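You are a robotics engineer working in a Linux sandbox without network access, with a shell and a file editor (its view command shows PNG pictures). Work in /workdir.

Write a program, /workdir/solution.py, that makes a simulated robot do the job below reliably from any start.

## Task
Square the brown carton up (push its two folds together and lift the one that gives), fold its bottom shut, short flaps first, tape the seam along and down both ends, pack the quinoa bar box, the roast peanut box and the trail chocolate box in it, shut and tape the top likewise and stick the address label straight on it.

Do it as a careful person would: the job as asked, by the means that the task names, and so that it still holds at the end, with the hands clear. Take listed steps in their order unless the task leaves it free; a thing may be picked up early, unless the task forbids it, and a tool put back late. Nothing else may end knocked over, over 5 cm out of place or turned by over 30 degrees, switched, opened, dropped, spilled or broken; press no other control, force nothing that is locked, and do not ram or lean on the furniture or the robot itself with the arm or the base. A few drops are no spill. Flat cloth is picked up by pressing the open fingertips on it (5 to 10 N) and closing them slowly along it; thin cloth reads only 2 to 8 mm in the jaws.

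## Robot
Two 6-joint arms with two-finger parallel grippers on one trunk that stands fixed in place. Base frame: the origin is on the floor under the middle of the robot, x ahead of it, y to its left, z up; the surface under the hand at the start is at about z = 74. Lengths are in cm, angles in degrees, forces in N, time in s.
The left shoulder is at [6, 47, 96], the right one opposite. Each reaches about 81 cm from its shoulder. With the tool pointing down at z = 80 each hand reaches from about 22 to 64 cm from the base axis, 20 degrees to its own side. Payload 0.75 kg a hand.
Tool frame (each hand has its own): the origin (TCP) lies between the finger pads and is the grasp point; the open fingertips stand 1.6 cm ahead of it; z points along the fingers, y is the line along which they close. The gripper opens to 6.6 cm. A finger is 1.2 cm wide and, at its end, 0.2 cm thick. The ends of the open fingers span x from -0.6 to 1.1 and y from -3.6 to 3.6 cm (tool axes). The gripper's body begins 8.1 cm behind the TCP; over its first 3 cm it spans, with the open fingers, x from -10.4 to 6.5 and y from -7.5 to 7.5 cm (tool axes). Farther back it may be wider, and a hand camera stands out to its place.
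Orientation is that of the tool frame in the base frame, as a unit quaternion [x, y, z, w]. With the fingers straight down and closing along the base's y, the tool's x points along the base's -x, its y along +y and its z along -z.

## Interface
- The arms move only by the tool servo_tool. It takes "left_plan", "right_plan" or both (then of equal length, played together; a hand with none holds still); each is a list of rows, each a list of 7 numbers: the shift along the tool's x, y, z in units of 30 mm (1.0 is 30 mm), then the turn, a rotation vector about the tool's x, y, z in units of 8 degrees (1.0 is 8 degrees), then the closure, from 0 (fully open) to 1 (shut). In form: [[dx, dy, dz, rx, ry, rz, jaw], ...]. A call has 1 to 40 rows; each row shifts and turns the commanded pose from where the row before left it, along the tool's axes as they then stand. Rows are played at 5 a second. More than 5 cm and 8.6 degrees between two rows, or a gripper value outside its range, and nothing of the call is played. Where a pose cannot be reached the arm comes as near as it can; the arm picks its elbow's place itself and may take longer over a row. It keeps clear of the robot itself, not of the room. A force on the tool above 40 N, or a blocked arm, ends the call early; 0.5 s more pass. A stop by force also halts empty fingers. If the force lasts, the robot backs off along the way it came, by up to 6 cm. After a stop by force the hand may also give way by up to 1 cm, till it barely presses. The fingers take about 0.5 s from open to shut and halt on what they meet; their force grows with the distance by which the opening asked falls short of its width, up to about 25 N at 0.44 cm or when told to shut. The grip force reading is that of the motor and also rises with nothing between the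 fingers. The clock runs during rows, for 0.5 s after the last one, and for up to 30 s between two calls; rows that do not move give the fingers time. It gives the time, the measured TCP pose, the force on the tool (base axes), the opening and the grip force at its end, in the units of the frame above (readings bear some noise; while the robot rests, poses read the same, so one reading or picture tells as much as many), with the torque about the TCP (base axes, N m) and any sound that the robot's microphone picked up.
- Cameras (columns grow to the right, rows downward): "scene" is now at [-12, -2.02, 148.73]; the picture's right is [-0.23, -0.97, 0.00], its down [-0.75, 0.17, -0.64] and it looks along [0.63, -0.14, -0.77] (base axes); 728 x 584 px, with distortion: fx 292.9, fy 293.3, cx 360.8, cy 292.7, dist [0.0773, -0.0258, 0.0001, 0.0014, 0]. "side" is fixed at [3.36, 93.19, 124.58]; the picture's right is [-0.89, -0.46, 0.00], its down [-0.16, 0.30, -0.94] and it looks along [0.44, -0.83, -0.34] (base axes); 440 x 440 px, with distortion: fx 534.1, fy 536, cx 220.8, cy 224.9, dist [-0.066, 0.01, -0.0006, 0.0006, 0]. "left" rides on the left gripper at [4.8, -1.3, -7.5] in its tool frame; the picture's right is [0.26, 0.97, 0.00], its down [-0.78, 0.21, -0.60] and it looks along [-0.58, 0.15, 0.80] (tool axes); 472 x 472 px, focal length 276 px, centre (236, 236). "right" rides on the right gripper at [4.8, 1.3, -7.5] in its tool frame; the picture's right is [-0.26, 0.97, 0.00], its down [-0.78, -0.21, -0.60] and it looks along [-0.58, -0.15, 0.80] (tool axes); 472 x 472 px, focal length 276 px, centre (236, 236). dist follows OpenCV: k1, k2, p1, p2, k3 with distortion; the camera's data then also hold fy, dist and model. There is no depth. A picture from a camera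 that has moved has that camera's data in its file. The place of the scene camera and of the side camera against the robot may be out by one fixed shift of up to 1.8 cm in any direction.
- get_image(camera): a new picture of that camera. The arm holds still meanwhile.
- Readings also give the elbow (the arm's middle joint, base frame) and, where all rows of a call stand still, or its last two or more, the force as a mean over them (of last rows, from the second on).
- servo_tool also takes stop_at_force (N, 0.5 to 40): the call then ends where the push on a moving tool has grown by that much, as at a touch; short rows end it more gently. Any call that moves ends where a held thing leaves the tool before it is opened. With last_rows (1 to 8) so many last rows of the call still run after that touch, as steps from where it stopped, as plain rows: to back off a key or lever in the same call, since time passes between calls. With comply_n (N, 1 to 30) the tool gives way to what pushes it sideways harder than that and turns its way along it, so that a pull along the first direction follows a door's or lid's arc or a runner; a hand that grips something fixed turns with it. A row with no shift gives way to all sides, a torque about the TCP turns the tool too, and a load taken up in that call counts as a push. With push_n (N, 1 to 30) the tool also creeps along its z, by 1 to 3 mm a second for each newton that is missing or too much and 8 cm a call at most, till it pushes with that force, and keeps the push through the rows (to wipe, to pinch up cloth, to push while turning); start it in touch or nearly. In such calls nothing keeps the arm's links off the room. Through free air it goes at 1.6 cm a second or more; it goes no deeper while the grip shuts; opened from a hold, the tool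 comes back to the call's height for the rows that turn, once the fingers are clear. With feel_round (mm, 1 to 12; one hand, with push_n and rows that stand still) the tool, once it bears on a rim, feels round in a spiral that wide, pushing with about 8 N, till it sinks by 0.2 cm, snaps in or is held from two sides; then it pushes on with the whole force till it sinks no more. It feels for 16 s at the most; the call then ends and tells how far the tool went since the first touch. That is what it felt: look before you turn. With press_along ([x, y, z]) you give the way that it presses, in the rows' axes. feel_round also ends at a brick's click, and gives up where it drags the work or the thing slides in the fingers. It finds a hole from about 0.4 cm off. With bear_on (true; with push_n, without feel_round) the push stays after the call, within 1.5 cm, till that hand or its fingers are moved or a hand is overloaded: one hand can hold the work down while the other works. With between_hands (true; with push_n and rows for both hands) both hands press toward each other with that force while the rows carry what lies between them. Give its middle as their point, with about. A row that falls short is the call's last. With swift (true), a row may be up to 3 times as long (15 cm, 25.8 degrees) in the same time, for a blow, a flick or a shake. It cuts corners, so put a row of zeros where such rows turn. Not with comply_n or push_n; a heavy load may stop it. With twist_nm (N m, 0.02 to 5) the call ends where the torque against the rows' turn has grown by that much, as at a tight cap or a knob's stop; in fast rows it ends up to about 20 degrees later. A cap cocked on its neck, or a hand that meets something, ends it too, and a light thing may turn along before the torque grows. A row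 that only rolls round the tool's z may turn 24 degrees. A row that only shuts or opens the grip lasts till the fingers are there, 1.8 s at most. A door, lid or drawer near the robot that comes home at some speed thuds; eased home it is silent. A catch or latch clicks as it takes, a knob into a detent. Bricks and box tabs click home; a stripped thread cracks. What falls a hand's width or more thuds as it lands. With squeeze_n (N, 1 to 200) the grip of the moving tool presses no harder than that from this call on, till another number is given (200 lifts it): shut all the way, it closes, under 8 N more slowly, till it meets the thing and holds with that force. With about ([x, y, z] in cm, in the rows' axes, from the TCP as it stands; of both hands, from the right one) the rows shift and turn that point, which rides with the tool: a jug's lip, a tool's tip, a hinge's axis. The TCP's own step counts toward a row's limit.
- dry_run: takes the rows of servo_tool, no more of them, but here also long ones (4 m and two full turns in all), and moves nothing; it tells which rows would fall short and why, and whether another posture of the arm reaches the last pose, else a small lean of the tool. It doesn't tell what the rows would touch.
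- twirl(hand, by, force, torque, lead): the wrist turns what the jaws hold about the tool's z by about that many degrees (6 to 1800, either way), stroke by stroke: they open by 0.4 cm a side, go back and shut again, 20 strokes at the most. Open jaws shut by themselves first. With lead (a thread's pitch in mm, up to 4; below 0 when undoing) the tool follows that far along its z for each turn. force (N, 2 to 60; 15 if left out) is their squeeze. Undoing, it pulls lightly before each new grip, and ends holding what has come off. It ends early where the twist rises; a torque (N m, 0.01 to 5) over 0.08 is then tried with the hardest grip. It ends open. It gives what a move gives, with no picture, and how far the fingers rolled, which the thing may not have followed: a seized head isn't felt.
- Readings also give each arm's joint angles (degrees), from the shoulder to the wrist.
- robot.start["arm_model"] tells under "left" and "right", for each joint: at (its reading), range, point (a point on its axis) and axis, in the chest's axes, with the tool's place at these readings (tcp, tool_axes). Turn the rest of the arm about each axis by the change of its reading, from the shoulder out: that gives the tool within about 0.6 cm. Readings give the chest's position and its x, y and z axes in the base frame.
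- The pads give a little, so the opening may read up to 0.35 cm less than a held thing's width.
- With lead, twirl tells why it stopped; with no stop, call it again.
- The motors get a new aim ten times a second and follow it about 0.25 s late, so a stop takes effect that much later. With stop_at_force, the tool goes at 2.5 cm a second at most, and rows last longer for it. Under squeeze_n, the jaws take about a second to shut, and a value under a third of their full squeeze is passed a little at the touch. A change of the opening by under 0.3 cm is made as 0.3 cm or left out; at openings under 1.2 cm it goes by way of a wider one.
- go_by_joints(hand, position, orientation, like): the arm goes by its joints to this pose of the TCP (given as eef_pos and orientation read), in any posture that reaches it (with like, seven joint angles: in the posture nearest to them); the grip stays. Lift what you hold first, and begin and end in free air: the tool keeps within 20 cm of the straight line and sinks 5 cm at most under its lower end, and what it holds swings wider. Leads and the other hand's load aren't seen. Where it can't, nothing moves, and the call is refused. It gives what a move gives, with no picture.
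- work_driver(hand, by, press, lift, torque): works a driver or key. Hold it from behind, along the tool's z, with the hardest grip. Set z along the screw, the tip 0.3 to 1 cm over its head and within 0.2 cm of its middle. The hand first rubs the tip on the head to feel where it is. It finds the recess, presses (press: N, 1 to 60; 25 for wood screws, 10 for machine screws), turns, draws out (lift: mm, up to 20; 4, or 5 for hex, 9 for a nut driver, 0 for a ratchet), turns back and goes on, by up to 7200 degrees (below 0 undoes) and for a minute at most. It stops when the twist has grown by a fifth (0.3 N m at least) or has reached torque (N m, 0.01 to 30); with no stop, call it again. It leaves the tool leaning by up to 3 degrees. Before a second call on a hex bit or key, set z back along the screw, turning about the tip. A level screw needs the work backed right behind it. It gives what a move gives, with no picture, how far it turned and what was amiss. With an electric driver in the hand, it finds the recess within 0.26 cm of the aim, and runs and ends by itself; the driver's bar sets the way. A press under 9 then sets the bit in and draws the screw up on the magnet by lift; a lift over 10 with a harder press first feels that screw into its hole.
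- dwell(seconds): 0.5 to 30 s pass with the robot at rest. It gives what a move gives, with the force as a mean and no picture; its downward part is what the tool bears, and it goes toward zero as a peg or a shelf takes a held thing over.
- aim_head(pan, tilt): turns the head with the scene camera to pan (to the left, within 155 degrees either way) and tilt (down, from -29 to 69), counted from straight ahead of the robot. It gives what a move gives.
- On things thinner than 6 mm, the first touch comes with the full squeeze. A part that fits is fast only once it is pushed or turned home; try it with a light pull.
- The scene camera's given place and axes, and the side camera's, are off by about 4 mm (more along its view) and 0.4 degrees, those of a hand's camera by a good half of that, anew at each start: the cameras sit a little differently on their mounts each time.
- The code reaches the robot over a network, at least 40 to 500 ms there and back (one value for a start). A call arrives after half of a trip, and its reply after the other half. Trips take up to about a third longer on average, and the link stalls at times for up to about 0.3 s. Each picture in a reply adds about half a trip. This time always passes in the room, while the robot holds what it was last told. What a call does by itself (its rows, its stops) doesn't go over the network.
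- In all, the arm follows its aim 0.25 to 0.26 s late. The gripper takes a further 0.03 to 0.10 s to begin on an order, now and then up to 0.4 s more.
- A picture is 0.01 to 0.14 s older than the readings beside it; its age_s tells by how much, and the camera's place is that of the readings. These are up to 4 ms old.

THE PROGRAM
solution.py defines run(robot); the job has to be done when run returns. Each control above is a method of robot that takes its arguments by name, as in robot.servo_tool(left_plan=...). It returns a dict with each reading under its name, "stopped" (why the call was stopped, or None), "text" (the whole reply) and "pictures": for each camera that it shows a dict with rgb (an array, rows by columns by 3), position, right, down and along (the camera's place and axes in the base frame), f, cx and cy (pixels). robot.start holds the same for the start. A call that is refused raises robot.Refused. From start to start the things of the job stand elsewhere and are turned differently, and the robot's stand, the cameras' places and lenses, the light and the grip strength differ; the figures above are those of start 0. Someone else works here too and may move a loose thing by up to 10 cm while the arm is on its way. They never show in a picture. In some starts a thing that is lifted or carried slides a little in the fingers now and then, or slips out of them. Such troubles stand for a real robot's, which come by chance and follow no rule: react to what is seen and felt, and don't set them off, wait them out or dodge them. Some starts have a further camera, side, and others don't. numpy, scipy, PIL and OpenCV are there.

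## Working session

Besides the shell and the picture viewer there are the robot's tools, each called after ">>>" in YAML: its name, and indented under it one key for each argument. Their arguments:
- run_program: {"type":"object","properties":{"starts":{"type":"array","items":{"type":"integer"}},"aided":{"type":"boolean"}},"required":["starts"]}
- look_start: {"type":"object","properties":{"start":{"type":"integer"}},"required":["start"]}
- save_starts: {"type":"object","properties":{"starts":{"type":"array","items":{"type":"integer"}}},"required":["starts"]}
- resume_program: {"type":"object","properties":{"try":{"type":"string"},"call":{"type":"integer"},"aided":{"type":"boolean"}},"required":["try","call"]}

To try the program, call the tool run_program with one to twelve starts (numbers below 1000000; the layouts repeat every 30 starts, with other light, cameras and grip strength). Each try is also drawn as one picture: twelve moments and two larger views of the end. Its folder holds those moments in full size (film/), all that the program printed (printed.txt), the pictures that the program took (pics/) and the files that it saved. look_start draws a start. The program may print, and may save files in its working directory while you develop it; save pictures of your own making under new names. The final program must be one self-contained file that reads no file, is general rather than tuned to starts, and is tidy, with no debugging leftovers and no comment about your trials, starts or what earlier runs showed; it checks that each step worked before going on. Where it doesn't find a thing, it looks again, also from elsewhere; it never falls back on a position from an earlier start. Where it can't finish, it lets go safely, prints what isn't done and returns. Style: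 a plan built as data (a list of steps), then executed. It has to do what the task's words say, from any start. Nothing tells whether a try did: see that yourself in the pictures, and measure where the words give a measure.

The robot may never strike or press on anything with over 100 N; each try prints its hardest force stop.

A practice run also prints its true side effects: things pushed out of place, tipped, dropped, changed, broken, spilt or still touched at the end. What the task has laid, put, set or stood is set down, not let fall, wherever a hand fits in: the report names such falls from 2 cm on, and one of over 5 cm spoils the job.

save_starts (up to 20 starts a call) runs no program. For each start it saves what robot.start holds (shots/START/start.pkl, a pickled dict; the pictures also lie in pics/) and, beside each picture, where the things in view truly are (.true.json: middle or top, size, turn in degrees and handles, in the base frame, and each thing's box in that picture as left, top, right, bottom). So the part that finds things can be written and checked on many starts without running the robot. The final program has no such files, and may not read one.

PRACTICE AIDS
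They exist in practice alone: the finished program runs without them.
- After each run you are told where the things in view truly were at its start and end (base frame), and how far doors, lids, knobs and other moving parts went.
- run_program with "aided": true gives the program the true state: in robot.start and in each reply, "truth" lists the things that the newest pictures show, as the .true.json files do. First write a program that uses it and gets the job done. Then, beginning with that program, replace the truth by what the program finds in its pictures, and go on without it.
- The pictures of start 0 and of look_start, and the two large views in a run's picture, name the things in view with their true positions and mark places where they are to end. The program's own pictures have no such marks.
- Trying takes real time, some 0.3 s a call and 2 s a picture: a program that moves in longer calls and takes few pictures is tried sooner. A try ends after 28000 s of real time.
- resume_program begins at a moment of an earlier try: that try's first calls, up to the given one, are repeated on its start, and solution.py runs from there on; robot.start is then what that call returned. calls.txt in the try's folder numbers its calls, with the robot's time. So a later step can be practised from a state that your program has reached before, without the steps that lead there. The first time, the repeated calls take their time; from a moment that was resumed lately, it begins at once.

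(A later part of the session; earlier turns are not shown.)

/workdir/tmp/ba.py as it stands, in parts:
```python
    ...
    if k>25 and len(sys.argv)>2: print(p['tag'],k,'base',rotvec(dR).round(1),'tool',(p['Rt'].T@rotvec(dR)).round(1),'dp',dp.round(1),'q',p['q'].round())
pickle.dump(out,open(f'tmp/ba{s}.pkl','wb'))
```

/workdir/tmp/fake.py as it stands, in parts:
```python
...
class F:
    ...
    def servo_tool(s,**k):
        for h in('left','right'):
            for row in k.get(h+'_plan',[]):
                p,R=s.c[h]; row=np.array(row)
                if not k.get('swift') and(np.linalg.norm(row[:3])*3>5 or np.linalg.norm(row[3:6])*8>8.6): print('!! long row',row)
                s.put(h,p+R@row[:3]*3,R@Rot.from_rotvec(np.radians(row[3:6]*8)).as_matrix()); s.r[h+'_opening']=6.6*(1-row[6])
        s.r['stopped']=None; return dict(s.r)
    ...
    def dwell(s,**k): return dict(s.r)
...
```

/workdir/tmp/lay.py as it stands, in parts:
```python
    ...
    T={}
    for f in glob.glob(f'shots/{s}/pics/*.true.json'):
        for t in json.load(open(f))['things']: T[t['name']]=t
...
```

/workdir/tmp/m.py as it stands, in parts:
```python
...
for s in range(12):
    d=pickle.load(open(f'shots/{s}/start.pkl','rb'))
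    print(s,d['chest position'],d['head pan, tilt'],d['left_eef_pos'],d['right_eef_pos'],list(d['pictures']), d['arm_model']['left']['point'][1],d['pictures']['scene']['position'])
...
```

```bash
cd /workdir; mkdir -p src; cat > src/10_geo.py <<'E'
"""Make up, pack, tape and label a carton with two arms.

Lengths are in cm and angles in degrees, in the base frame.  The job is the list of steps in plan().
"""
from collections import namedtuple

import cv2
import numpy as np
from scipy.optimize import least_squares, minimize
from scipy.spatial.transform import Rotation

X, Y, Z = np.eye(3)
TABLE = 74.0


class Trouble(Exception):
    """A step did not work."""


# ---------------------------------------------------------------- geometry

def vec(*values):
    return np.array(values, float)


def unit(v):
    return v / np.linalg.norm(v, axis=-1, keepdims=True)


def sin(angle):
    return np.sin(np.radians(angle))


def cos(angle):
    return np.cos(np.radians(angle))


def wrap(angle, period=360):
    return (angle + period / 2) % period - period / 2


def turn(axis, angle=1.0):
    """Rotation about a unit axis by an angle, or by a rotation vector."""
    return cv2.Rodrigues(np.radians(np.asarray(axis, float) * angle))[0]


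def turn_of(matrix):
    return np.degrees(Rotation.from_matrix(matrix).as_rotvec())


def heading(yaw, down=0.0):
    return vec(cos(yaw) * cos(down), sin(yaw) * cos(down), -sin(down))


def yaw_of(v):
    return float(np.degrees(np.arctan2(v[1], v[0])))


def frame(z, x=None, y=None):
    """Tool axes from the direction of the fingers and a hint for one other axis."""
    z = unit(z)
    y = unit(np.cross(z, x) if y is None else y - z * (y @ z))
    return np.column_stack([np.cross(y, z), y, z])


def at_height(p, z):
    return vec(p[0], p[1], z)


# ---------------------------------------------------------------- arm model

SHOULDER = vec(6, -47, 96)
UPPER, UPPER_BEND, FORE, HAND = np.hypot(5.955, 30), np.degrees(np.arctan2(5.955, 30)), 30.0, 19.97
LOWEST, HIGHEST = vec(-170, -100, 24, -165, 8, -168), vec(170, 67, 172, 165, 121, 168)
FLANGE = np.array([[0, 0, 1.0], [0, 1, 0], [-1, 0, 0]])
MIRROR = {"left": np.diag([1.0, -1, 1]), "right": np.eye(3)}
FRICTION = vec(0.09, 0.73, 0.49, 0.22, 0.23, 0.2)      # degrees by which each joint trails its aim
SAG = vec(0, 0.023, 0.0143, 0.059, 0.03, 0)            # degrees per cm of the hand's lever
OPEN = 6.6
TIP = 1.6                                              # fingertips ahead of the tool centre


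def linkage(q):
    """Tool pose, joint axes and joint places of the right arm."""
    waist = turn(Z, q[0])
    elbow = SHOULDER + waist @ turn(Y, q[1] + UPPER_BEND) @ Z * UPPER
    fore = waist @ turn(Y, q[1] + q[2] - 90)
    wrist = elbow + fore @ X * FORE
    rolled = fore @ turn(X, q[3])
    bent = rolled @ turn(Y, q[4])
    axes = bent @ turn(X, q[5]) @ FLANGE
    return (wrist + axes[:, 2] * HAND, axes, np.array([Z, waist @ Y, waist @ Y, fore @ X, rolled @ Y, bent @ X]),
            np.array([SHOULDER, SHOULDER, elbow, wrist, wrist, wrist]))


def forward(side, q):
    p, axes = linkage(q)[:2]
    return MIRROR[side] @ p, MIRROR[side] @ axes @ MIRROR[side]


def inverse(side, p, axes):
    """Joint angles for a tool pose, with the elbow up and the wrist bent down."""
    p, axes = MIRROR[side] @ p, MIRROR[side] @ axes @ MIRROR[side]
    wrist = p - axes[:, 2] * HAND - SHOULDER
    span = min(np.linalg.norm(wrist), UPPER + FORE - 1e-6)
    lean = np.arctan2(np.hypot(wrist[0], wrist[1]), wrist[2])
    lean -= np.arccos((UPPER ** 2 + span ** 2 - FORE ** 2) / (2 * UPPER * span))
    bend = np.pi - np.arccos((UPPER ** 2 + FORE ** 2 - span ** 2) / (2 * UPPER * FORE))
    q = vec(yaw_of(wrist), np.degrees(lean) - UPPER_BEND, np.degrees(bend) + UPPER_BEND)
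    w = (turn(Z, q[0]) @ turn(Y, q[1] + q[2] - 90)).T @ axes @ FLANGE.T
    return np.r_[q, np.degrees([np.arctan2(w[1, 0], -w[2, 0]), np.arccos(np.clip(w[0, 0], -1, 1)),
                                np.arctan2(w[0, 1], w[0, 2])])]


def margin(side, p, axes):
    """Degrees left to the nearest joint limit; negative where the pose is out of reach."""
    q = inverse(side, p, axes)
    return float(min((q - LOWEST).min(), (HIGHEST - q).min()))


def sag(q):
    p, axes, spindles, places = linkage(q)
    return SAG * (np.cross(p - 12 * axes[:, 2] - places, -Z) * spindles).sum(1)

E
cat > src/20_arm.py <<'E'

Pose = namedtuple("Pose", "p axes gap", defaults=(None, None))


def tip_pose(tip, axes, gap=None):
    return Pose(tip - axes[:, 2] * TIP, axes, gap)


class Arm:
    """One arm in true coordinates; zero errors, friction and sag are allowed for in what it is told."""

    def __init__(self, side, reading):
        self.side = side
        self.zero = np.zeros(6)         # true minus read joint angles
        self.mount = np.zeros(6)        # shift and turn of the hand camera on its mount
        self.drift = np.zeros(6)        # direction in which each joint last moved
        self.read(reading)
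        self.gap = OPEN if self.opening > OPEN - 0.4 else 0.0
        self.settle()

    def read(self, reading):
        self.q = np.delete(reading[self.side + "_joint angles"], 2)
        self.opening = reading[self.side + "_opening"]
        self.force = np.array(reading[self.side + "_force"])

    @property
    def pose(self):
        return Pose(*forward(self.side, self.q + self.zero), self.gap)

    @property
    def tip(self):
        return self.pose.p + self.pose.axes[:, 2] * TIP

    @property
    def lag(self):
        """How far the tool is held back from its goal."""
        return self.goal.p - self.pose.p

    def aim_for(self, q):
        return forward(self.side, q + FRICTION * self.drift - sag(q))

    def settle(self):
        """Take the present pose as the goal; true while nothing but a carried load acts on the tool."""
        self.goal, self.aim = self.pose, self.aim_for(self.q)

    def row(self, pose):
        q = inverse(self.side, pose.p, pose.axes)
        self.drift = np.clip(self.drift + (q - inverse(self.side, *self.goal[:2])) / 0.15, -1, 1)
        (p0, axes0), (p1, axes1) = self.aim, self.aim_for(q - self.zero)
        self.goal, self.aim, self.gap = pose, (p1, axes1), pose.gap
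        return [*map(float, axes0.T @ (p1 - p0) / 3), *map(float, turn_of(axes0.T @ axes1) / 8), 1 - pose.gap / OPEN]

    def glide(self, pose):
        """Waypoints to a pose: straight for the tool centre, joint by joint for its turn."""
        q0, q1 = inverse(self.side, *self.goal[:2]), inverse(self.side, *pose[:2])
        return [Pose(self.goal.p + (pose.p - self.goal.p) * t, forward(self.side, q0 + (q1 - q0) * t)[1], pose.gap)
                for t in np.linspace(0, 1, 7)[1:-1]] + [pose]


class Body:
    """Moves one or both arms through waypoints."""

    def __init__(self, robot):
        self.robot = robot
        self.left, self.right = self.arms = Arm("left", robot.start), Arm("right", robot.start)

    def move(self, paths, step=3.0, swing=6.0, free=True, **options):
        """Play {arm: waypoints} in step with each other.  Give free=False for a move that begins in contact."""
        for arm in paths:
            if free:
                arm.settle()
        tracks = {arm: [arm.goal] for arm in paths}
        for k in range(max(map(len, paths.values()))):
            legs = {}
            for arm, path in paths.items():
                a, b = tracks[arm][-1], path[min(k, len(path) - 1)]
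                b = Pose(*(old if new is None else new for old, new in zip(a, b)))
                legs[arm] = a, b, turn_of(a.axes.T @ b.axes)
            count = int(max(max(np.linalg.norm(b.p - a.p) / step, np.linalg.norm(w) / swing)
                            for a, b, w in legs.values()) + 0.95) or 1
            for arm, (a, b, w) in legs.items():
                tracks[arm] += [Pose(a.p + (b.p - a.p) * t, a.axes @ turn(w, t), b.gap)
                                for t in np.arange(1, count + 1) / count]
        for arm, track in tracks.items():
            if min(margin(arm.side, *pose[:2]) for pose in track) < -2.5:
                raise Trouble(f"the {arm.side} arm cannot reach that far")
        for k in range(1, len(next(iter(tracks.values()))), 40):
            plans = {arm.side + "_plan": [arm.row(pose) for pose in track[k:k + 40]] for arm, track in tracks.items()}
            reply = self.note(self.robot.servo_tool(**plans, **options))
            if reply["stopped"]:
                for arm in paths:
                    arm.settle()
                raise Trouble("the move was stopped: " + reply["stopped"])

    def go(self, arm, *path, **options):
        self.move({arm: path}, **options)

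    def fly(self, goals):
        """Take {arm: pose} through free air."""
        self.move({arm: arm.glide(pose) for arm, pose in goals.items()})

    def wait(self, seconds):
        self.note(self.robot.dwell(seconds=seconds))

    def note(self, reply):
        for arm in self.arms:
            arm.read(reply)
        return reply

E
cat > src/30_cal.py <<'E'

# ---------------------------------------------------------------- cameras

class View:
    """A picture with its camera's pose."""

    def __init__(self, picture, arm=None):
        self.rgb, self.arm, self.q = picture["rgb"], arm, None if arm is None else arm.q
        self.matrix = np.array([[picture["f"], 0, picture["cx"] - 0.5],
                                [0, picture.get("fy", picture["f"]), picture["cy"] - 0.5], [0, 0, 1]])
        self.dist = np.array(picture.get("dist", [0] * 5), float)
        axes = np.column_stack([picture[k] for k in ("right", "down", "along")])
        self.given = np.array(picture["position"], float), Rotation.from_matrix(axes).as_matrix()
        self.origin, self.axes = self.given

    def correct(self, mount, zero=None):
        """Set the true pose from the errors of the camera's mount and of the joints that carry it."""
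        origin, axes = self.given
        origin, axes = origin + axes @ mount[:3], axes @ turn(mount[3:])
        if self.arm is not None:
            (p0, axes0), (p1, axes1) = forward(self.arm.side, self.q), forward(self.arm.side, self.q + zero)
            origin, axes = p1 + axes1 @ axes0.T @ (origin - p0), axes1 @ axes0.T @ axes
        self.origin, self.axes = origin, axes
        return self

    def project(self, points):
        local = (np.asarray(points, float) - self.origin) @ self.axes
        x, y = np.moveaxis(local[..., :2] / np.maximum(local[..., 2:], 0.3), -1, 0).clip(-2.0, 2.0)
        k1, k2, p1, p2, _ = self.dist
        r = np.minimum(x * x + y * y, 2.6)
        gain = 1 + k1 * r + k2 * r * r
        bent = np.stack([x * gain + 2 * p1 * x * y + p2 * (r + 2 * x * x),
                         y * gain + 2 * p2 * x * y + p1 * (r + 2 * y * y)], -1)
        return bent * np.diag(self.matrix)[:2] + self.matrix[:2, 2]

    def sights(self, pixels):
        """Unit rays through pixels, in the camera's axes."""
        flat = cv2.undistortPoints(np.asarray(pixels, float).reshape(-1, 1, 2), self.matrix, self.dist)[:, 0]
        return unit(np.c_[flat, np.ones(len(flat))])

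    def on_plane(self, pixels, z):
        rays = self.sights(pixels) @ self.axes.T
        return self.origin + rays * (z - self.origin[2]) / rays[:, 2:]


def match_views(views):
    """Pairs of rays from two views that see the same spot: view numbers and rays in camera axes."""
    sift, matcher, found, pairs = cv2.SIFT_create(2000, contrastThreshold=0.015), cv2.BFMatcher(), [], []
    for view in views:
        spots, looks = sift.detectAndCompute(cv2.cvtColor(view.rgb, cv2.COLOR_RGB2GRAY), None)
        found.append((view.sights([np.subtract(spot.pt, 0.25) for spot in spots]), looks))
    for i, j in zip(*np.triu_indices(len(views), 1)):
        best = matcher.knnMatch(found[i][1], found[j][1], k=2)
        good = np.array([(m.queryIdx, m.trainIdx) for m, n in best if m.distance < 0.75 * n.distance], int)
        if len(good) < 12:
            continue
        a, b = found[i][0][good[:, 0]], found[j][0][good[:, 1]]
        plane = unit(np.cross(views[j].origin - views[i].origin, a @ views[i].axes.T))
        keep = (abs((plane * (b @ views[j].axes.T)).sum(1)) < 0.16) & (np.linalg.norm(a - b, axis=1) > 0.02)
        a, b = a[keep], b[keep]
        if len(a) < 12:
            continue
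        keep = cv2.findEssentialMat(a[:, :2] / a[:, 2:], b[:, :2] / b[:, 2:], np.eye(3), cv2.RANSAC, 0.999, 0.004)[1]
        if keep is not None and keep.sum() >= 10:
            keep = np.flatnonzero(keep)
            keep = keep[::len(keep) // 100 + 1]
            pairs.append(np.c_[np.tile([i, j], (len(keep), 1)), a[keep], b[keep]])
    if not pairs:
        raise Trouble("the cameras see nothing in common")
    pairs = np.vstack(pairs)
    return pairs[:, 0].astype(int), pairs[:, 1].astype(int), pairs[:, 2:5], pairs[:, 5:]


def solve_errors(views):
    """Joint zeros and camera mounts that make all views agree: rows for left, right and the scene camera."""
    first, second, a, b = match_views(views)
    joints, mount = [0.6, 0.6, 0.6, 2.0, 2.0, 2.0], [0.2, 0.2, 0.35, 0.2, 0.2, 0.2]
    spread = np.array([mount + joints, mount + joints, [1.2, 1.2, 1.2, 0.4, 0.4, 0.4] + [1e-6] * 6])

    def misses(x):
        errors = x.reshape(3, 12) * spread
        for view in views:
            row = errors[2 if view.arm is None else int(view.arm.side == "right")]
            view.correct(row[:6], row[6:])
        origins, axes = np.array([v.origin for v in views]), np.array([v.axes for v in views])
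        base = unit(origins[second] - origins[first])
        u, v = np.einsum("kij,kj->ki", axes[first], a), np.einsum("kij,kj->ki", axes[second], b)
        nu, nv = np.cross(base, u), np.cross(base, v)
        return 280 * (nu * v).sum(1) / np.sqrt((nu * nu).sum(1) + (nv * nv).sum(1) + 1e-4)

    x = np.zeros(36)
    for scale in (20, 6, 2, 0.8, 0.5):
        weight = 0.6 / (1 + (misses(x) / scale) ** 2)
        x = least_squares(lambda y: np.r_[misses(y) * weight, y], x, max_nfev=4).x
    return x.reshape(3, 12) * spread, int((abs(misses(x)) < 0.7).sum()), len(a)

E
cat > tmp/calt.py <<'E'
import sys,pickle,time
for f in('10_geo','20_arm','30_cal'): exec(open(f'src/{f}.py').read())
np.set_printoptions(precision=2,suppress=True,linewidth=170)
class A: pass
def load(s):
    D=f'runs/021_start{s}/'; L=pickle.load(open(D+'log.pkl','rb')); out={}
    for e in L:
        if 'left_eef_pos' in e['r']: last=e['r']
        if 'pic' in e:
            p=dict(e['pic'],rgb=cv2.imread(D+e['tag']+'.png')[:,:,::-1].copy()); a=None
            if e['cam']!='scene': a=A(); a.side=e['cam']; a.q=np.delete(last[e['cam']+'_joint angles'],2)
            out[e['tag']]=View(p,a)
    return out
if __name__=='__main__':
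  for s in(3,0,1):
    W=load(s); ref=None
    for ks in(range(18),range(0,8),range(8,16),range(0,18,3)):
        vs=[W[h+str(k)] for k in ks for h in 'lr']+[W['s0']]
        for v in vs: v.origin,v.axes=v.given
        t=time.time(); e,n,m=solve_errors(vs)
        if ref is None: ref=e; print(s,e[0],e[1],e[2,:6],sep='\n'); pickle.dump(e,open(f'tmp/cal{s}.pkl','wb'))
        d=[np.abs([forward(h,W[h[0]+str(k)].q+e[i,6:])[0]-forward(h,W[h[0]+str(k)].q+ref[i,6:])[0] for k in range(18)]).max(0) for i,h in enumerate(('left','right'))]
        px=W['s0'].project([[45,-15,74]]); g=[W['s0'].correct(x[2,:6]).on_plane(px,74)[0] for x in(e,ref)]
        print('  ',len(vs),n,m,round(time.time()-t,1),'tcp diff',*d,'scene diff',g[0]-g[1])
E
python3 tmp/calt.py
```

```text
3
[ 0.07 -0.12 -0.17  0.23 -0.04  0.01 -0.02 -0.05 -0.16  1.59 -2.05 -3.47]
[-0.13 -0.01  0.07 -0.06  0.02  0.04 -0.94 -0.06 -0.05  0.93  0.69  0.79]
[ 0.69  0.5   0.12 -0.11  0.24  0.14]
   37 7024 8369 15.6 tcp diff [0. 0. 0.] [0. 0. 0.] scene diff [0. 0. 0.]
   17 1170 1382 4.5 tcp diff [0.07 0.08 0.1 ] [0.28 0.42 0.03] scene diff [-0.13  0.69  0.  ]
   17 1987 2339 4.8 tcp diff [0.01 0.02 0.03] [0.04 0.1  0.01] scene diff [0.01 0.11 0.  ]
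   13 793 1003 3.2 tcp diff [0.08 0.14 0.13] [0.18 0.3  0.02] scene diff [-0.05  0.39  0.  ]
0
[-0.23 -0.07 -0.22 -0.1   0.17  0.18 -0.43  0.18 -0.49  2.22 -2.08 -1.87]
[-0.05 -0.13  0.75  0.06  0.1   0.08 -0.18 -0.07 -0.01 -0.71 -1.15  0.44]
[-0.72 -0.84  1.39 -0.02 -0.1   0.22]
   37 12105 14419 30.6 tcp diff [0. 0. 0.] [0. 0. 0.] scene diff [0. 0. 0.]
   17 2089 2578 7.8 tcp diff [0.03 0.03 0.15] [0.11 0.08 0.12] scene diff [-0.07 -0.18  0.  ]
   17 2140 2607 7.6 tcp diff [0.1  0.1  0.13] [0.02 0.04 0.01] scene diff [0.03 0.   0.  ]
   13 1422 1687 5.0 tcp diff [0.05 0.11 0.26] [0.22 0.1  0.22] scene diff [ 0.23 -0.13  0.  ]
1
[-0.33 -0.15  0.09  0.12 -0.09 -0.01 -0.18  0.32 -0.57 -0.05  2.01 -2.02]
[ 0.04 -0.11  0.61 -0.16 -0.08 -0.05 -0.92  0.09 -0.4   3.38  1.21  1.01]
[-0.31  0.05  0.52  0.03 -0.2  -0.06]
   37 11240 12921 19.3 tcp diff [0. 0. 0.] [0. 0. 0.] scene diff [0. 0. 0.]
   17 2283 2612 5.5 tcp diff [0.1  0.06 0.04] [0.14 0.22 0.12] scene diff [-0.24  0.05  0.  ]
   17 2178 2530 5.1 tcp diff [0.04 0.08 0.14] [0.09 0.23 0.07] scene diff [0.06 0.1  0.  ]
   13 1216 1389 3.7 tcp diff [0.11 0.14 0.04] [0.14 0.17 0.13] scene diff [0.01 0.2  0.  ]
```

```bash
cd /workdir; sed -i 's/^pickle.dump(out,open/np.save(f"tmp\/pts{s}.npy",P[(np.bincount(pi,r<1.5)>1)\&(Pm[:,2]>.002)]); pickle.dump(out,open/' tmp/ba.py; python3 tmp/ba.py 1 >/dev/null; python3 tmp/ba.py 3 > /dev/null; cat > tmp/design.py <<'E'
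exec(open('tmp/calt.py').read().split("if __name__")[0])
rng=np.random.default_rng(0); W=load(3); PT=np.vstack([np.load(f'tmp/pts{s}.npy')[::3] for s in(1,3)]); print(len(PT),np.percentile(PT[:,0],[10,30,50,70,90]))
mount={h:(lambda v,p,R:(R.T@(v.given[0]-p),R.T@v.given[1]))(W[h[0]+'0'],*forward(h,W[h[0]+'0'].q)) for h in('left','right')}
sp=np.array([[.2,.2,.35,.2,.2,.2,.6,.6,.6,2,2,2]]*2+[[1.2]*3+[.4]*3+[1e-6]*6]).ravel()
def jacq(h,q):
    p,R=forward(h,q); return np.array([np.r_[(forward(h,q+d*.01)[0]-p)/.01,np.radians(turn_of(forward(h,q+d*.01)[1]@R.T))/.01] for d in np.eye(6)]).T
def cam(h,q):
    M=np.zeros((6,36))
    if h is None: o,R=W['s0'].given; k=24; lim=(1.2,.98)
    else:
        p,T=forward(h,q); o=p+T@mount[h][0]; R=T@mount[h][1]; k=12*(h=='right'); J=jacq(h,q); M[:3,k+6:k+12]=J[:3]+np.cross(J[3:].T,o-p).T; M[3:,k+6:k+12]=J[3:]; lim=(.5,.82)
    M[:3,k:k+3]=R; M[3:,k+3:k+6]=R*np.pi/180; L=(PT-o)@R; vis=(L[:,2]>5)&(abs(L[:,0])<lim[0]*L[:,2])&(abs(L[:,1])<lim[1]*L[:,2])
    return o,M*sp,vis,unit(PT-o),np.linalg.norm(PT-o,axis=1)
def info(a,b):
    m=a[2]&b[2]&((a[3]*b[3]).sum(1)>cos(32))&(abs(np.log(a[4]/b[4]))<.7)
    if m.sum()<40: return 0
    u,v=a[3][m],b[3][m]; t=b[0]-a[0]; L=np.linalg.norm(t); t=t/L; n=np.sqrt((np.cross(t,u)**2).sum(1)+(np.cross(t,v)**2).sum(1)+1e-4)[:,None]
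    c=np.cross(u,v)/L; Ja=np.c_[-c,np.cross(u,np.cross(v,t))]; Jb=np.c_[c,np.cross(v,np.cross(t,u))]
    J=(Ja@a[1]+Jb@b[1])*280/n/.5; return J.T@J*min(.25,40/m.sum())
C=[]
while len(C)<260:
    p=vec(rng.uniform(26,52),-rng.uniform(13,58),rng.uniform(93,112)); z=heading(rng.uniform(-30,110),rng.uniform(30,90)); R=frame(z,x=-heading(rng.uniform(-60,140))-Z*.3); q=(inverse('right',p,R)/2).round()*2
    if margin('right',p,R)>10 and q[4]>20 and abs(q[3])<100 and abs(q[5])<110 and q[2]>45: C.append((q,cam('left',q),cam('right',q)))
T=[]
for h,k in(('left',6),('right',18)):
    for p,z in(((42,-5,77),heading(90,50)),((42,-5,77),-Z),((40,-20,90),heading(90,30)),((45,-50,77),heading(0,55))):
        q=inverse('right',vec(*p),frame(z,x=-X-Z*.3-Y*.2)); M=np.zeros((3,36)); M[:,k:k+6]=jacq(h,q)[:3]; T.append(M*sp)
S=cam(None,None); p=vec(42,-10,76); T.append(3**.5*(S[1][:3]+np.cross(S[1][3:].T,p-S[0]).T)); T=np.vstack(T)
cache={}
def pair(i,j):
    k=(min(i,j),max(i,j))
    if k not in cache: cache[k]=(sum(info(a,b) for a in C[i][1:] for b in C[j][1:]) if i!=j else info(*C[i][1:])+info(S,C[i][1])+info(S,C[i][2]))+np.zeros((36,36),np.float32)
    return cache[k]
def cost(ids):
    H=np.eye(36)+sum(pair(i,j) for n,i in enumerate(ids) for j in ids[:n+1]); return np.sqrt(np.trace(T@np.linalg.solve(H,T.T))/len(T))
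ids=list(range(8)); print(cost(ids),cost(list(range(8,16))))
for it in range(16):
    r=ids[1:]; ids=r+[min((i for i in range(len(C)) if i not in r),key=lambda i:cost(r+[i]))]
print(cost(ids))
for i in ids: p,R=forward('right',C[i][0]); print(C[i][0].astype(int).tolist(),p.round(),R[:,2].round(1),C[i][1][2].sum(),C[i][2][2].sum())
E
time python3 tmp/design.py
```

```text
1127 [ 40.82  58.19  79.79 117.43 328.05]
0.17058663924640974 0.10461967858623511
0.03365892754178794
[54, -16, 104, 4, 60, 72] [ 27. -16. 111.] [ 0.3  0.5 -0.8] 437 696
[64, 0, 98, -20, 72, 70] [ 29. -15. 103.] [ 0.4  0.  -0.9] 335 578
[78, -4, 134, -62, 64, 96] [ 27. -23.  95.] [ 0.8 -0.1 -0.6] 237 519
[50, 22, 60, -40, 74, -18] [ 50. -14. 112.] [ 0.7 -0.1 -0.7] 490 335
[18, -42, 152, -4, 26, 60] [ 31. -39.  98.] [ 0.7  0.2 -0.7] 130 340
[0, -20, 152, 80, 38, -42] [ 34. -35.  94.] [ 0.5  0.6 -0.6] 294 576
[50, -2, 106, 12, 56, 34] [ 30. -13. 101.] [ 0.1  0.4 -0.9] 503 523
[58, -36, 162, -90, 30, 38] [ 28. -31.  96.] [ 0.8  0.3 -0.5] 876 546
real	0m3.624s
user	0m5.873s
sys	0m0.068s
```

```bash
cd /workdir; cat > src/35_room.py <<'E'

# ---------------------------------------------------------------- things and clearance

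class Block(namedtuple("Block", "middle yaw size")):
    """An upright cuboid."""

    @property
    def axes(self):
        return turn(Z, self.yaw)

    def corners(self):
        signs = np.array([[x, y, z] for z in (-1, 1) for x, y in ((-1, -1), (1, -1), (1, 1), (-1, 1))])
        return self.middle + signs * self.size / 2 @ self.axes.T

    def distance(self, points):
        out = abs((points - self.middle) @ self.axes) - self.size / 2
        return np.linalg.norm(out.clip(0), axis=-1) + out.max(-1).clip(None, 0)


def hand_points(pose):
    """Points on the skin of a hand: fingers, rail, both cameras and the wrist."""
    points = [(0.2 + x * (0.6 + 0.2 * d), y * (pose.gap / 2 + 0.3 + 0.2 * d), TIP - d)
              for d in np.arange(0, 9.8, 0.8) for x in (-1, 0, 1) for y in (-1, 1)]
    for xs, ys, zs in (((-2, 2), np.linspace(-7.5, 7.5, 9), (-8.1, -11.1)), ((3.5, 6.5), (-3, 0, 3), (-7.2, -10)),
                       ((-6.5, -8.5, -10.4), (-2.2, 0, 2.2), (-8.1, -13)), ((-3, 3), (-3, 3), (-14, -17, -20, -23))):
        points += [(x, y, z) for x in xs for y in ys for z in zs]
    return pose.p + np.array(points) @ pose.axes.T


def clearance(poses, blocks):
    points = np.vstack([hand_points(pose) for pose in poses])
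    return min(block.distance(points).min() for block in blocks)


def reach(side, poses):
    return min(margin(side, *pose[:2]) for pose in poses)


def shifted(pose, by, gap=None):
    return Pose(pose.p + by, pose.axes, pose.gap if gap is None else gap)


def backed(pose, by, gap=None):
    return shifted(pose, -by * pose.axes[:, 2], gap)

E
cat > src/dev_pre.py <<'E'

# ---------------------------------------------------------------- DEV
import pickle, base64, traceback, zlib
np.set_printoptions(precision=1, suppress=True, linewidth=170)
class Proxy:
    def __init__(s, r, n=0):
        s.r, s.n, s.start, s.Refused, s.T, s.log, s.views, s.snaps, s.fresh = r, n, r.start, r.Refused, {}, [], [], {}, {}
        s.note(r.start)
    def note(s, r):
        s.fresh = {t['name'].replace('brown carton ', ''): t for t in r.get('truth', [])}; s.T.update(s.fresh)
    def __getattr__(s, k):
        def f(**kw):
            s.n += 1; r = getattr(s.r, k)(**kw); s.note(r)
            if k != 'get_image':
                s.log.append(dict(n=s.n, k=k, r={a: b for a, b in r.items() if a not in ('pictures', 'truth')}))
                x = [l for l in r.get('text', '').split('\n') if l and not l.startswith(('left', 'right', 'chest', 'head', 'time', 'stop', 'truth'))]
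                if x: print('   #%d' % s.n, ' '.join(x)[:200])
            return r
        return f
    def save(s): pickle.dump(dict(log=s.log, views=s.views, snaps=s.snaps), open('log.pkl', 'wb'))
E
cat > src/dev_post.py <<'E'

_look = Job.look
def look(s, arm=None, tag=''):
    v = _look(s, arm); r = s.robot; name = '%03d%s%s.png' % (r.n, 's' if arm is None else arm.side[0], tag)
    cv2.imwrite(name, v.rgb[:, :, ::-1])
    r.views.append(dict(name=name, step=getattr(r, 'step', ''), origin=v.origin, axes=v.axes, matrix=v.matrix, dist=v.dist, truth=r.fresh, side=arm and arm.side,
                        q={a.side: a.q + a.zero for a in s.body.arms}, gap={a.side: a.opening for a in s.body.arms}, world=plain(s.__dict__)))
    return v
Job.look = look
def plain(d):
    f = lambda v: (type(v).__name__, *map(f, v)) if hasattr(v, '_fields') else {k: f(x) for k, x in v.items()} if isinstance(v, dict) else v
    return {k: f(v) for k, v in d.items() if k not in ('robot', 'body', 'left', 'right', 'survey')}
def unplain(d):
    f = lambda v: globals()[v[0]](*map(f, v[1:])) if isinstance(v, tuple) and v and isinstance(v[0], str) and v[0][0].isupper() else {k: f(x) for k, x in v.items()} if isinstance(v, dict) else v
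    return {k: f(v) for k, v in d.items()}
def snap(s, name):
    r = s.robot; r.snaps[name] = dict(n=r.n, job=plain(s.__dict__), arms=[plain(a.__dict__) for a in s.body.arms], T=dict(r.T), reading=r.log[-1]['r'] if r.log else SNAP and SNAP['reading'])
def arms(s):
    return ' '.join('%s tip%s lag%s F%s' % (a.side[0].upper(), a.tip, a.lag, a.force.round()) for a in s.body.arms)
def stat(s, tag, more=True):
    s.look(None, tag); T = s.robot.T; c = T['brown carton']
    print('#%d' % s.robot.n, tag, c['centre'], c['yaw'], c['tilt'], {k.replace(' flap', '').replace(' bottom', 'B').replace(' top', 'T'): v['now'] for k, v in T.items() if 'now' in v and abs(v['now']) > 2.5 and k not in ('back wall', 'right wall')}, arms(s) if more else '')
def run(robot):
    if SNAP:
        robot.start = {**SNAP['reading'], **robot.start}
    r = Proxy(robot, SNAP['n'] if SNAP else 0); job = Job(r)
    if SNAP:
        job.__dict__.update(unplain(SNAP['job'])); r.T = {**SNAP['T'], **r.T}
        for a, d in zip(job.body.arms, SNAP['arms']): a.__dict__.update(unplain(d))
    try:
        dev(job)
    except Exception:
        print('>> #%d' % r.n, traceback.format_exc()[-700:], arms(job))
    snap(job, 'end'); r.save(); print('end at call', r.n)
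def do(job, *steps):
    for st in steps:
        st = st if isinstance(st, tuple) else (st,); name = '_'.join(str(x).split()[0] for x in st); snap(job, name); job.robot.step = name; print('--', name, 'from call', job.robot.n)
        getattr(job, st[0])(*st[1:])
E
cat > tmp/mk.py <<'E'
# mk.py exp [run snapshot]: development build -> solution.py, then the kinematic check
import sys,pickle,glob,base64,zlib,subprocess
src=''.join(open(f).read() for f in sorted(glob.glob('src/[0-8]*.py')))+open('src/dev_pre.py').read()
if len(sys.argv)>3:
    S=pickle.load(open(f'runs/{sys.argv[2]}/log.pkl','rb'))['snaps'][sys.argv[3]]; print('resume',sys.argv[2],'call',S['n'])
    src+=f'SNAP=pickle.loads(zlib.decompress(base64.b64decode({base64.b64encode(zlib.compress(pickle.dumps(S)))!r})))\n'
else: src+='SNAP=None\n'
open('solution.py','w').write(src+open('src/dev_post.py').read()+open(f'exp/{sys.argv[1]}.py').read())
E
cat > tmp/fake.py <<'E'
# kinematic stand-in: fake.py [start]
import sys,pickle,numpy as np,os,io,contextlib,json,glob
from scipy.spatial.transform import Rotation as Rot
G={'FAKE':True}; exec(open('solution.py').read(),G)
class F:
    class Refused(Exception): pass
    def __init__(s,r):
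        s.start=dict(r); s.r=dict(r); s.c={}; s.d={}
        for i,h in enumerate(('left','right')):
            q=np.delete(r[h+'_joint angles'],2); s.d[h]=G['SNAP']['arms'][i]['drift'] if G['SNAP'] else np.zeros(6); s.c[h]=G['SNAP']['arms'][i]['aim'] if G['SNAP'] else G['forward'](h,q-G['sag'](q))
    def servo_tool(s,**k):
        for h in('left','right'):
            for row in k.get(h+'_plan',[]):
                p,R=s.c[h]; row=np.array(row)
                if not k.get('swift') and(np.linalg.norm(row[:3])*3>5 or np.linalg.norm(row[3:6])*8>8.6): print('!! long row',row)
                s.c[h]=p+R@row[:3]*3,R@Rot.from_rotvec(np.radians(row[3:6]*8)).as_matrix(); q=G['inverse'](h,*s.c[h]); q=q+G['sag'](q)
                old=np.delete(s.r[h+'_joint angles'],2); q=np.clip(old,q-G['FRICTION'],q+G['FRICTION'])
                if abs(q-old).max()>30: print('!! jump',h,old.round(),q.round())
                s.r[h+'_joint angles']=list(np.insert(q,2,0)); s.r[h+'_opening']=6.6*(1-row[6])
        s.r['stopped']=None; return dict(s.r)
    def get_image(s,camera): return dict(pictures={camera:dict(rgb=np.zeros((8,8,3),np.uint8),f=1,cx=1,cy=1,position=[0,0,0],right=[1,0,0],down=[0,1,0],along=[0,0,1])})
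    def dwell(s,**k): return dict(s.r)
    aim_head=dwell
if G['SNAP']: r=dict(G['SNAP']['reading'],text='')
else:
    s=sys.argv[1]; r=pickle.load(open(f'shots/{s}/start.pkl','rb')); r['text']=''; r['truth']=[t for f in glob.glob(f'shots/{s}/pics/*.true.json') for t in json.load(open(f))['things']]
os.makedirs('/tmp/fk',exist_ok=True); os.chdir('/tmp/fk')
o=io.StringIO()
with contextlib.redirect_stdout(o): G['run'](F(r))
o=o.getvalue(); print(o[o.index('>>'):] if '>>' in o else '\n'.join(l for l in o.split('\n') if l.startswith('!!')) or 'kinematics ok')
E
cat > tmp/k2.py <<'E'
import json,glob
for f in sorted(glob.glob('src/[0-3]*.py')): exec(open(f).read())
np.set_printoptions(precision=1,suppress=True,linewidth=170)
for s in range(12):
    T={t['name']:t for f in glob.glob(f'shots/{s}/pics/*.true.json') for t in json.load(open(f))['things']}
    B={k:Block(vec(*T[k]['centre']),T[k]['yaw'],vec(*T[k]['size'])) for k in('roast peanut box','quinoa bar box','trail chocolate box','address label')}
    L=B['address label']; B['feeder']=Block(L.middle+heading(L.yaw+90)*2.6-Z*3.8,L.yaw,vec(12,11.8,7.5)); B['table']=Block(vec(60,0,69),0,vec(200,200,10)); o=[]
    for k in list(B)[:3]:
        b=B.pop(k)
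        for side in('left','right'):
            best=None
            for yaw in(b.yaw,b.yaw+180):
              for pitch in range(-45,46,15):
                for roll in(0,-7,7,-14,14,-20,20):
                    a=heading(yaw); R=turn(a,roll)@frame(heading(yaw,90-pitch),x=-a-Z*np.sign(pitch)*.01)
                    g=Pose(at_height(b.middle,74+b.size[2]-1.2),R,OPEN); P=[g,backed(g,3),backed(g,6)]
                    m=reach(side,P); c=clearance(P,[v for n,v in B.items() if n!='table']); t=clearance(P,[B['table']])
                    cost=abs(pitch)/15+abs(roll)/5+10*max(0,.8-c)+10*max(0,.4-t)+2*max(0,3-m)
                    if best is None or cost<best[0]: best=(round(cost,1),pitch,roll,round(float(c),1),round(m))
            o.append(best if side=='left' else round(float(best[0])))
    print(s,*o)
E
python3 tmp/k2.py | sed 's/np.float64//g'
```

```text
0 (0.0, 0, 0, 2.3, 14) 0 (2.0, 30, 0, 7.2, 9) 0 ((5.3), -45, 0, 1.3, 7) 4
1 (0.0, 0, 0, 3.8, 8) 1 ((6.2), -45, 14, 6.2, 5) 0 ((24.4), -45, -20, 0.4, 2) 11
2 (0.0, 0, 0, 2.7, 20) 18 (1.0, 15, 0, 6.0, 3) 1 ((17.8), -30, -7, -0.0, 5) 15
3 (0.0, 0, 0, 2.2, 24) 32 (0.0, 0, 0, 6.2, 8) 1 ((6.0), 45, 0, 1.0, 10) 34
4 (0.0, 0, 0, 2.9, 20) 9 (0.0, 0, 0, 6.0, 5) 1 ((9.5), 45, 0, 0.4, 4) 30
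5 (0.0, 0, 0, 4.4, 16) 1 ((9.3), 0, -20, 4.5, 4) 0 ((11.3), -45, 0, 0.2, 4) 10
6 (0.0, 0, 0, 1.7, 13) 1 (2.4, 15, -7, 7.2, 3) 0 ((11.6), 45, 0, 0.2, 6) 5
7 (0.0, 0, 0, 2.1, 23) 3 (0.0, 0, 0, 7.8, 11) 1 ((11.2), 15, 7, 0.7, 5) 31
8 (0.0, 0, 0, 1.3, 22) 23 (0.0, 0, 0, 7.7, 13) 1 ((3.9), -30, 0, 1.6, 15) 36
9 (0.0, 0, 0, 1.3, 13) 0 (2.4, 15, -7, 6.0, 3) 0 ((11.6), 45, 0, 0.2, 6) 9
10 (0.0, 0, 0, 3.5, 24) 32 (0.0, 0, 0, 6.7, 10) 1 ((5.3), -45, 0, 1.3, 13) 40
11 (0.0, 0, 0, 4.8, 23) 7 (1.0, 15, 0, 7.3, 12) 1 ((11.3), -30, 0, 0.1, 7) 35
```

```bash
cd /workdir; cat > src/50_job.py <<'E'

# ---------------------------------------------------------------- the job

LONG, WIDE, DEEP, FLAP, CARD = 22.0, 15.0, 10.0, 7.5, 0.35
BOXES = {"roast peanut box": vec(7.5, 5.2, 4.0), "quinoa bar box": vec(9.0, 4.8, 3.8),
         "trail chocolate box": vec(10.0, 4.5, 3.0)}
SURVEY = np.array([[0, -20, 152, 80, 38, -42], [18, -42, 152, -4, 26, 60], [58, -36, 162, -90, 30, 38],
                   [78, -4, 134, -62, 64, 96], [64, 0, 98, -20, 72, 70], [54, -16, 104, 4, 60, 72],
                   [50, -2, 106, 12, 56, 34], [50, 22, 60, -40, 74, -18]], float)
DOWN = frame(-Z, y=Y)
TABLETOP = Block(vec(60, 0, TABLE - 5), 0, vec(200, 300, 10))


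class Job:
    def __init__(self, robot):
        self.robot, self.body = robot, Body(robot)
        self.left, self.right = self.body.arms
        self.head = np.zeros(6)     # error of the scene camera
        self.things = {}            # Blocks of what stands on the table, by name

    # ------------------------------------------------------------ looking

    def look(self, arm=None):
        name = "scene" if arm is None else arm.side
        view = View(self.robot.get_image(camera=name)["pictures"][name], arm)
        return view.correct(self.head) if arm is None else view.correct(arm.mount, arm.zero)

    def withdraw(self, *arms):
        """Lift the hands and take them out of the scene camera's way."""
        arms = arms or self.body.arms
        rests = {arm: Pose(MIRROR[arm.side] @ vec(30, -44 if arm is self.left else -62, 104), DOWN, OPEN) for arm in arms}
        arms = [arm for arm in arms if np.linalg.norm(arm.pose.p - rests[arm].p) > 3]
        if arms:
            self.body.move({arm: self.route(arm, rests[arm]) for arm in arms})

    def route(self, arm, pose, over=None):
        """Waypoints to a pose by way of a safe height."""
        over = self.ceiling() if over is None else over
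        start = arm.pose
        up = self.raised(arm, start, over)
        arm.goal = up
        path = arm.glide(self.raised(arm, pose, over))
        arm.goal = start
        return [up] + path + [pose]

    def ceiling(self):
        return max([TABLE + 8] + [block.corners()[:, 2].max() for block in self.things.values()]) + 3

    @staticmethod
    def raised(arm, pose, over):
        """The pose lifted till the hand is above a height, and drawn in if that is out of reach."""
        pose = shifted(pose, Z * max(0.0, over - hand_points(pose)[:, 2].min()))
        inward = unit(at_height(MIRROR[arm.side] @ SHOULDER - pose.p, 0))
        for pull in range(12):
            if reach(arm.side, [shifted(pose, inward * pull)]) > 0:
                return shifted(pose, inward * pull)
        return pose

    def others(self, *names):
        return [block for name, block in self.things.items() if name not in names]

    def calibrate(self):
        self.robot.aim_head(pan=-12, tilt=47)
        self.withdraw()
        views = [self.look()]
        for k in range(len(SURVEY)):
            self.body.fly({arm: Pose(*forward(arm.side, SURVEY[(k + lead) % len(SURVEY)]), OPEN)
                           for arm, lead in ((self.left, 4), (self.right, 0))})
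            views += [self.look(arm) for arm in self.body.arms]
        errors, agreeing, _ = solve_errors(views)
        if agreeing < 300:
            raise Trouble("the cameras do not agree")
        for arm, row in zip(self.body.arms, errors):
            arm.mount, arm.zero = row[:6], row[6:]
        self.head, self.survey = errors[2, :6], views
        self.withdraw()

    # ------------------------------------------------------------ the small boxes

    def grip_for(self, name):
        """The most upright pose in which the left hand can take a box across its width, or None."""
        box = self.things[name]
        for pitch in (0, 12, -12, 24, -24):
            for yaw in (wrap(box.yaw + 45, 180) - 45, wrap(box.yaw + 45, 180) + 135):
                grip = Pose(at_height(box.middle, box.middle[2] + box.size[2] / 2 - 0.7),
                            frame(heading(yaw, 90 - pitch), y=heading(yaw + 90)), OPEN)
                poses = [grip, backed(grip, 3), backed(grip, 6)]
                if reach("left", poses) > 3 and clearance(poses, self.others(name)) > 0.7:
                    return grip
        return None

    def slide_box(self, name, goal):
        """Draw a box over the table with two fingertips on its top."""
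        box, options = self.things[name], []
        way = at_height(goal - box.middle, 0)
        top = at_height(box.middle, TABLE + box.size[2]) - unit(way) * 0.5
        for arm in self.body.arms:
            for yaw in (box.yaw + 90, box.yaw - 90):
                for lean in (0, 15, -15, 30, -30, 42, -42):
                    pose = tip_pose(top, frame(heading(yaw, 90 - lean), y=heading(yaw + 90)), 4.0)
                    poses = [pose, backed(pose, 4), backed(pose, 8), shifted(pose, way), shifted(pose, way + 4 * Z)]
                    room = clearance(poses, self.others(name) + [TABLETOP])
                    options.append((min(room, 2) * 8 + min(reach(arm.side, poses) - 3, 0) * 20 - abs(lean) / 10, arm, pose))
        _, arm, pose = max(options, key=lambda option: option[0])
        self.body.go(arm, *self.route(arm, backed(pose, 8)), backed(pose, 2))
        self.body.go(arm, shifted(pose, -0.45 * Z), step=0.6)
        self.body.go(arm, shifted(pose, way * (1 + 0.6 / np.linalg.norm(way)) - 0.45 * Z), step=1.0, free=False)
        self.body.go(arm, shifted(arm.pose, Z), backed(arm.pose, 5), step=1.5, free=False)
        self.withdraw(arm)

    def take_box(self, name):
        """Grip a box with the left hand and lift it a little."""
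        arm = self.left
        for _ in range(6):
            self.find_boxes()
            grip = self.grip_for(name)
            if grip is None:
                self.slide_box(name, self.open_spot(name))
                continue
            self.body.go(arm, *self.route(arm, backed(grip, 6)))
            if not self.refine_box(name, arm) or (grip := self.grip_for(name)) is None:
                self.withdraw(arm)
                continue
            self.body.go(arm, backed(grip, 3.5), grip, step=1.0)
            self.body.go(arm, Pose(None, None, 0.0), squeeze_n=12)
            if abs(arm.opening - BOXES[name][1]) < 0.6:
                self.body.go(arm, backed(grip, 4, 0.0), step=1.2, free=False)
                return grip
            self.body.go(arm, Pose(None, None, OPEN), Pose(None), backed(grip, 6), free=False)
            self.withdraw(arm)
        raise Trouble(f"the {name} could not be picked up")

    def open_spot(self, name):
        """The nearest free place to which a box can be slid so that the left hand can take it."""
        box = self.things[name]
        spots = [box.middle + far * heading(yaw) for far in (4, 6, 8, 11, 14, 18) for yaw in (135, 160, 110, 180, 90, 60, 0, -135)]
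        try:
            for spot in spots:
                way = np.linspace(box.corners(), box.corners() + spot - box.middle, 6)[1:].reshape(-1, 3)
                self.things[name] = box._replace(middle=spot - 1.5 * unit(spot - box.middle))
                if spot[0] > self.corner[0] + 5 and min(b.distance(way).min() for b in self.others(name)) > 0.3 and self.grip_for(name):
                    return spot
        finally:
            self.things[name] = box
        raise Trouble(f"the {name} is out of reach")

    def set_aside(self, name, place):
        """Clear the work area: put a box by the table's left edge."""
        grip, arm, box = self.take_box(name), self.left, self.things[name]
        spin = turn(Z, wrap(-90 - yaw_of(np.cross(grip.axes[:, 1], Z))))
        middle = at_height(self.corner + vec(5 + 9.5 * place, -8.5, 0), box.middle[2])
        down = Pose(middle + spin @ (grip.p - box.middle), spin @ grip.axes, 0.0)
        self.body.go(arm, *self.route(arm, shifted(down, 2 * Z), self.ceiling() + 2))
        self.body.go(arm, down, step=0.6)
        self.body.go(arm, Pose(None, None, OPEN), free=False)
        self.body.go(arm, backed(down, 5, OPEN))
        self.things[name] = Block(middle, -90, box.size)
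        self.withdraw(arm)

    # ------------------------------------------------------------ squaring the carton

    def draw_flat(self):
        """Slide the flat carton to where both hands reach its folds."""
        arm, goal = self.right, self.corner + vec(8.5, -36, 0)
        for _ in range(5):
            fold, yaw = self.find_flat()
            if np.linalg.norm(fold - goal) < 1.8 and abs(yaw + 90) < 5:
                return
            top = Z * 1.1
            first = tip_pose(fold + heading(yaw) * 19 + top, frame(-Z, y=-heading(yaw)), OPEN)
            last = tip_pose(goal - Y * 19 + top, DOWN, OPEN)
            self.body.go(arm, *self.route(arm, shifted(first, 2 * Z)))
            self.body.go(arm, shifted(first, -0.7 * Z), step=0.6)
            self.body.go(arm, shifted(first, (last.p - first.p) / 3 - 0.7 * Z), shifted(last, -0.7 * Z), step=1.5, swing=3, free=False)
            self.body.go(arm, shifted(last, at_height(arm.lag, -0.7)), step=0.6, free=False)
            self.body.go(arm, shifted(arm.pose, Z), shifted(arm.pose, 5 * Z), step=1.5, free=False)
            self.withdraw(arm)
        raise Trouble("the flat carton could not be moved into place")

    def square_up(self):
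        body, left, right = self.body, self.left, self.right
        fold, yaw = self.find_flat()
        along = heading(yaw)
        stop_axes, fork_axes = frame(heading(yaw, 45), x=-Z), frame(heading(yaw + 180, 70), x=np.cross(along, Z))
        hinge = fold + along * LONG + Z * 0.2

        def stop(inward, up=0.0):
            return tip_pose(fold + along * inward + Z * (0.45 + up), stop_axes, OPEN)

        def fork(angle, inward=0.0, down=0.0):
            """One fingertip on the top wall, the other under the rising fold."""
            gap = 3.6
            corner = hinge + WIDE * (along * cos(angle) + Z * sin(angle)) + 0.35 * Z + 0.2 * along
            overlap = gap * (sin(70) + cos(70) * cos(max(angle, 70)) / sin(max(angle, 70)))
            upper = corner - along * (overlap + inward) - Z * down
            return tip_pose(upper + gap / 2 * (along * sin(70) - Z * cos(70)), fork_axes, gap)

        body.move({left: self.route(left, stop(-1.5, 2)), right: self.route(right, fork(2, -2, -2))})
        body.move({left: [stop(-1.5)], right: [fork(2, -2, -0.2)]}, step=0.6)
        body.move({left: [stop(1.0)], right: [fork(2, 2.2, -0.2)]}, step=0.5, free=False)
        stat(self, 'pinch')
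        hinge = hinge + along * (along @ (right.tip - fork(2).p - fork_axes[:, 2] * TIP)); print('hinge', (hinge - fold) @ along)
        for a, b in ((10, 2.3), (20, 2.3), (35, 1.8)):
            body.go(right, fork(a, b), step=0.7, free=False); stat(self, f'a{a}')
        body.move({right: [fork(a, 0.8, 0.2) for a in (45, 55, 65, 75)] + [fork(85, 0.5, 0.7)], left: [stop(0.4)]}, step=1.0, free=False); stat(self, 'a85')
        body.go(left, stop(-4, 1), stop(-17, 13), free=False)
        body.go(right, *[fork(a, 0.2, 0.7) for a in range(90, 136, 5)], step=1.0, free=False); stat(self, 'a135')
        body.wait(8)
        body.go(right, *[fork(a, 0, 0.5) for a in range(130, 99, -5)], fork(95, 0, -0.3), fork(90, 0, -0.8), fork(80, -0.5, -1.5), step=1.0, free=False); stat(self, 'a80')
        body.go(right, fork(70, -3, -4), free=False)
        self.things["carton"] = Block(fold + along * 11 + Z * 7.7, yaw, vec(22.7, 25, 15.4))
        self.withdraw(); stat(self, 'rest')

E
cat > exp/truth.py <<'E'
def _blk(t): return Block(vec(*t['centre']), t['yaw'], vec(*t['size']))
def survey(s):
    T = s.robot.T; q = T['quinoa bar box']['centre']; p = T['roast peanut box']['centre']
    s.corner = vec(32.5 if q[0] > 39 else 27, 35.5 if p[1] > 7 else 25.5, TABLE); L = _blk(T['address label'])
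    s.things['label'] = L; s.things['feeder'] = Block(L.middle + heading(L.yaw + 90) * 2.6 - Z * 3.8, L.yaw, vec(12, 11.8, 7.5))
    s.things['gun'] = _blk(next(v for k, v in T.items() if 'gun' in k))
def find_boxes(s):
    s.look()
    for k in BOXES: s.things[k] = _blk(s.robot.T[k])
def refine_box(s, name, arm): s.look(arm); s.things[name] = _blk(s.robot.T[name]); return True
def find_flat(s):
    s.look(); c = s.robot.T['brown carton']; print('flat', c['centre'], c['yaw']); return at_height(c['centre'], TABLE) - 11 * heading(c['yaw']), c['yaw']
Job.take_stock, Job.find_boxes, Job.refine_box, Job.find_flat = survey, find_boxes, refine_box, find_flat
if 'FAKE' in globals(): solve_errors = lambda v: (np.zeros((3, 12)), 999, 999)
E
sed -i "s#open('src/dev_post.py').read()+#open('src/dev_post.py').read()+open('exp/truth.py').read()+#" tmp/mk.py
cat > exp/f1.py <<'E'
def dev(job):
    do(job,'calibrate','take_stock'); print(job.left.zero,job.right.zero,job.head)
    do(job,*[('set_aside',n,k) for k,n in enumerate(BOXES)],'draw_flat','square_up')
E
python3 tmp/mk.py f1; python3 tmp/fake.py 3
```

```text
>> #70 Traceback (most recent call last):
  File "<string>", line 639, in run
  File "<string>", line 663, in dev
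  File "<string>", line 646, in do
  File "<string>", line 523, in set_aside
  File "<string>", line 505, in take_box
Trouble: the roast peanut box could not be picked up
 L tip[ 30.   44.  102.4] lag[0. 0. 0.] F[-0. -0.  1.] R tip[ 30.  -62.  102.4] lag[0. 0. 0.] F[ 0.  0. -0.]
end at call 70
```

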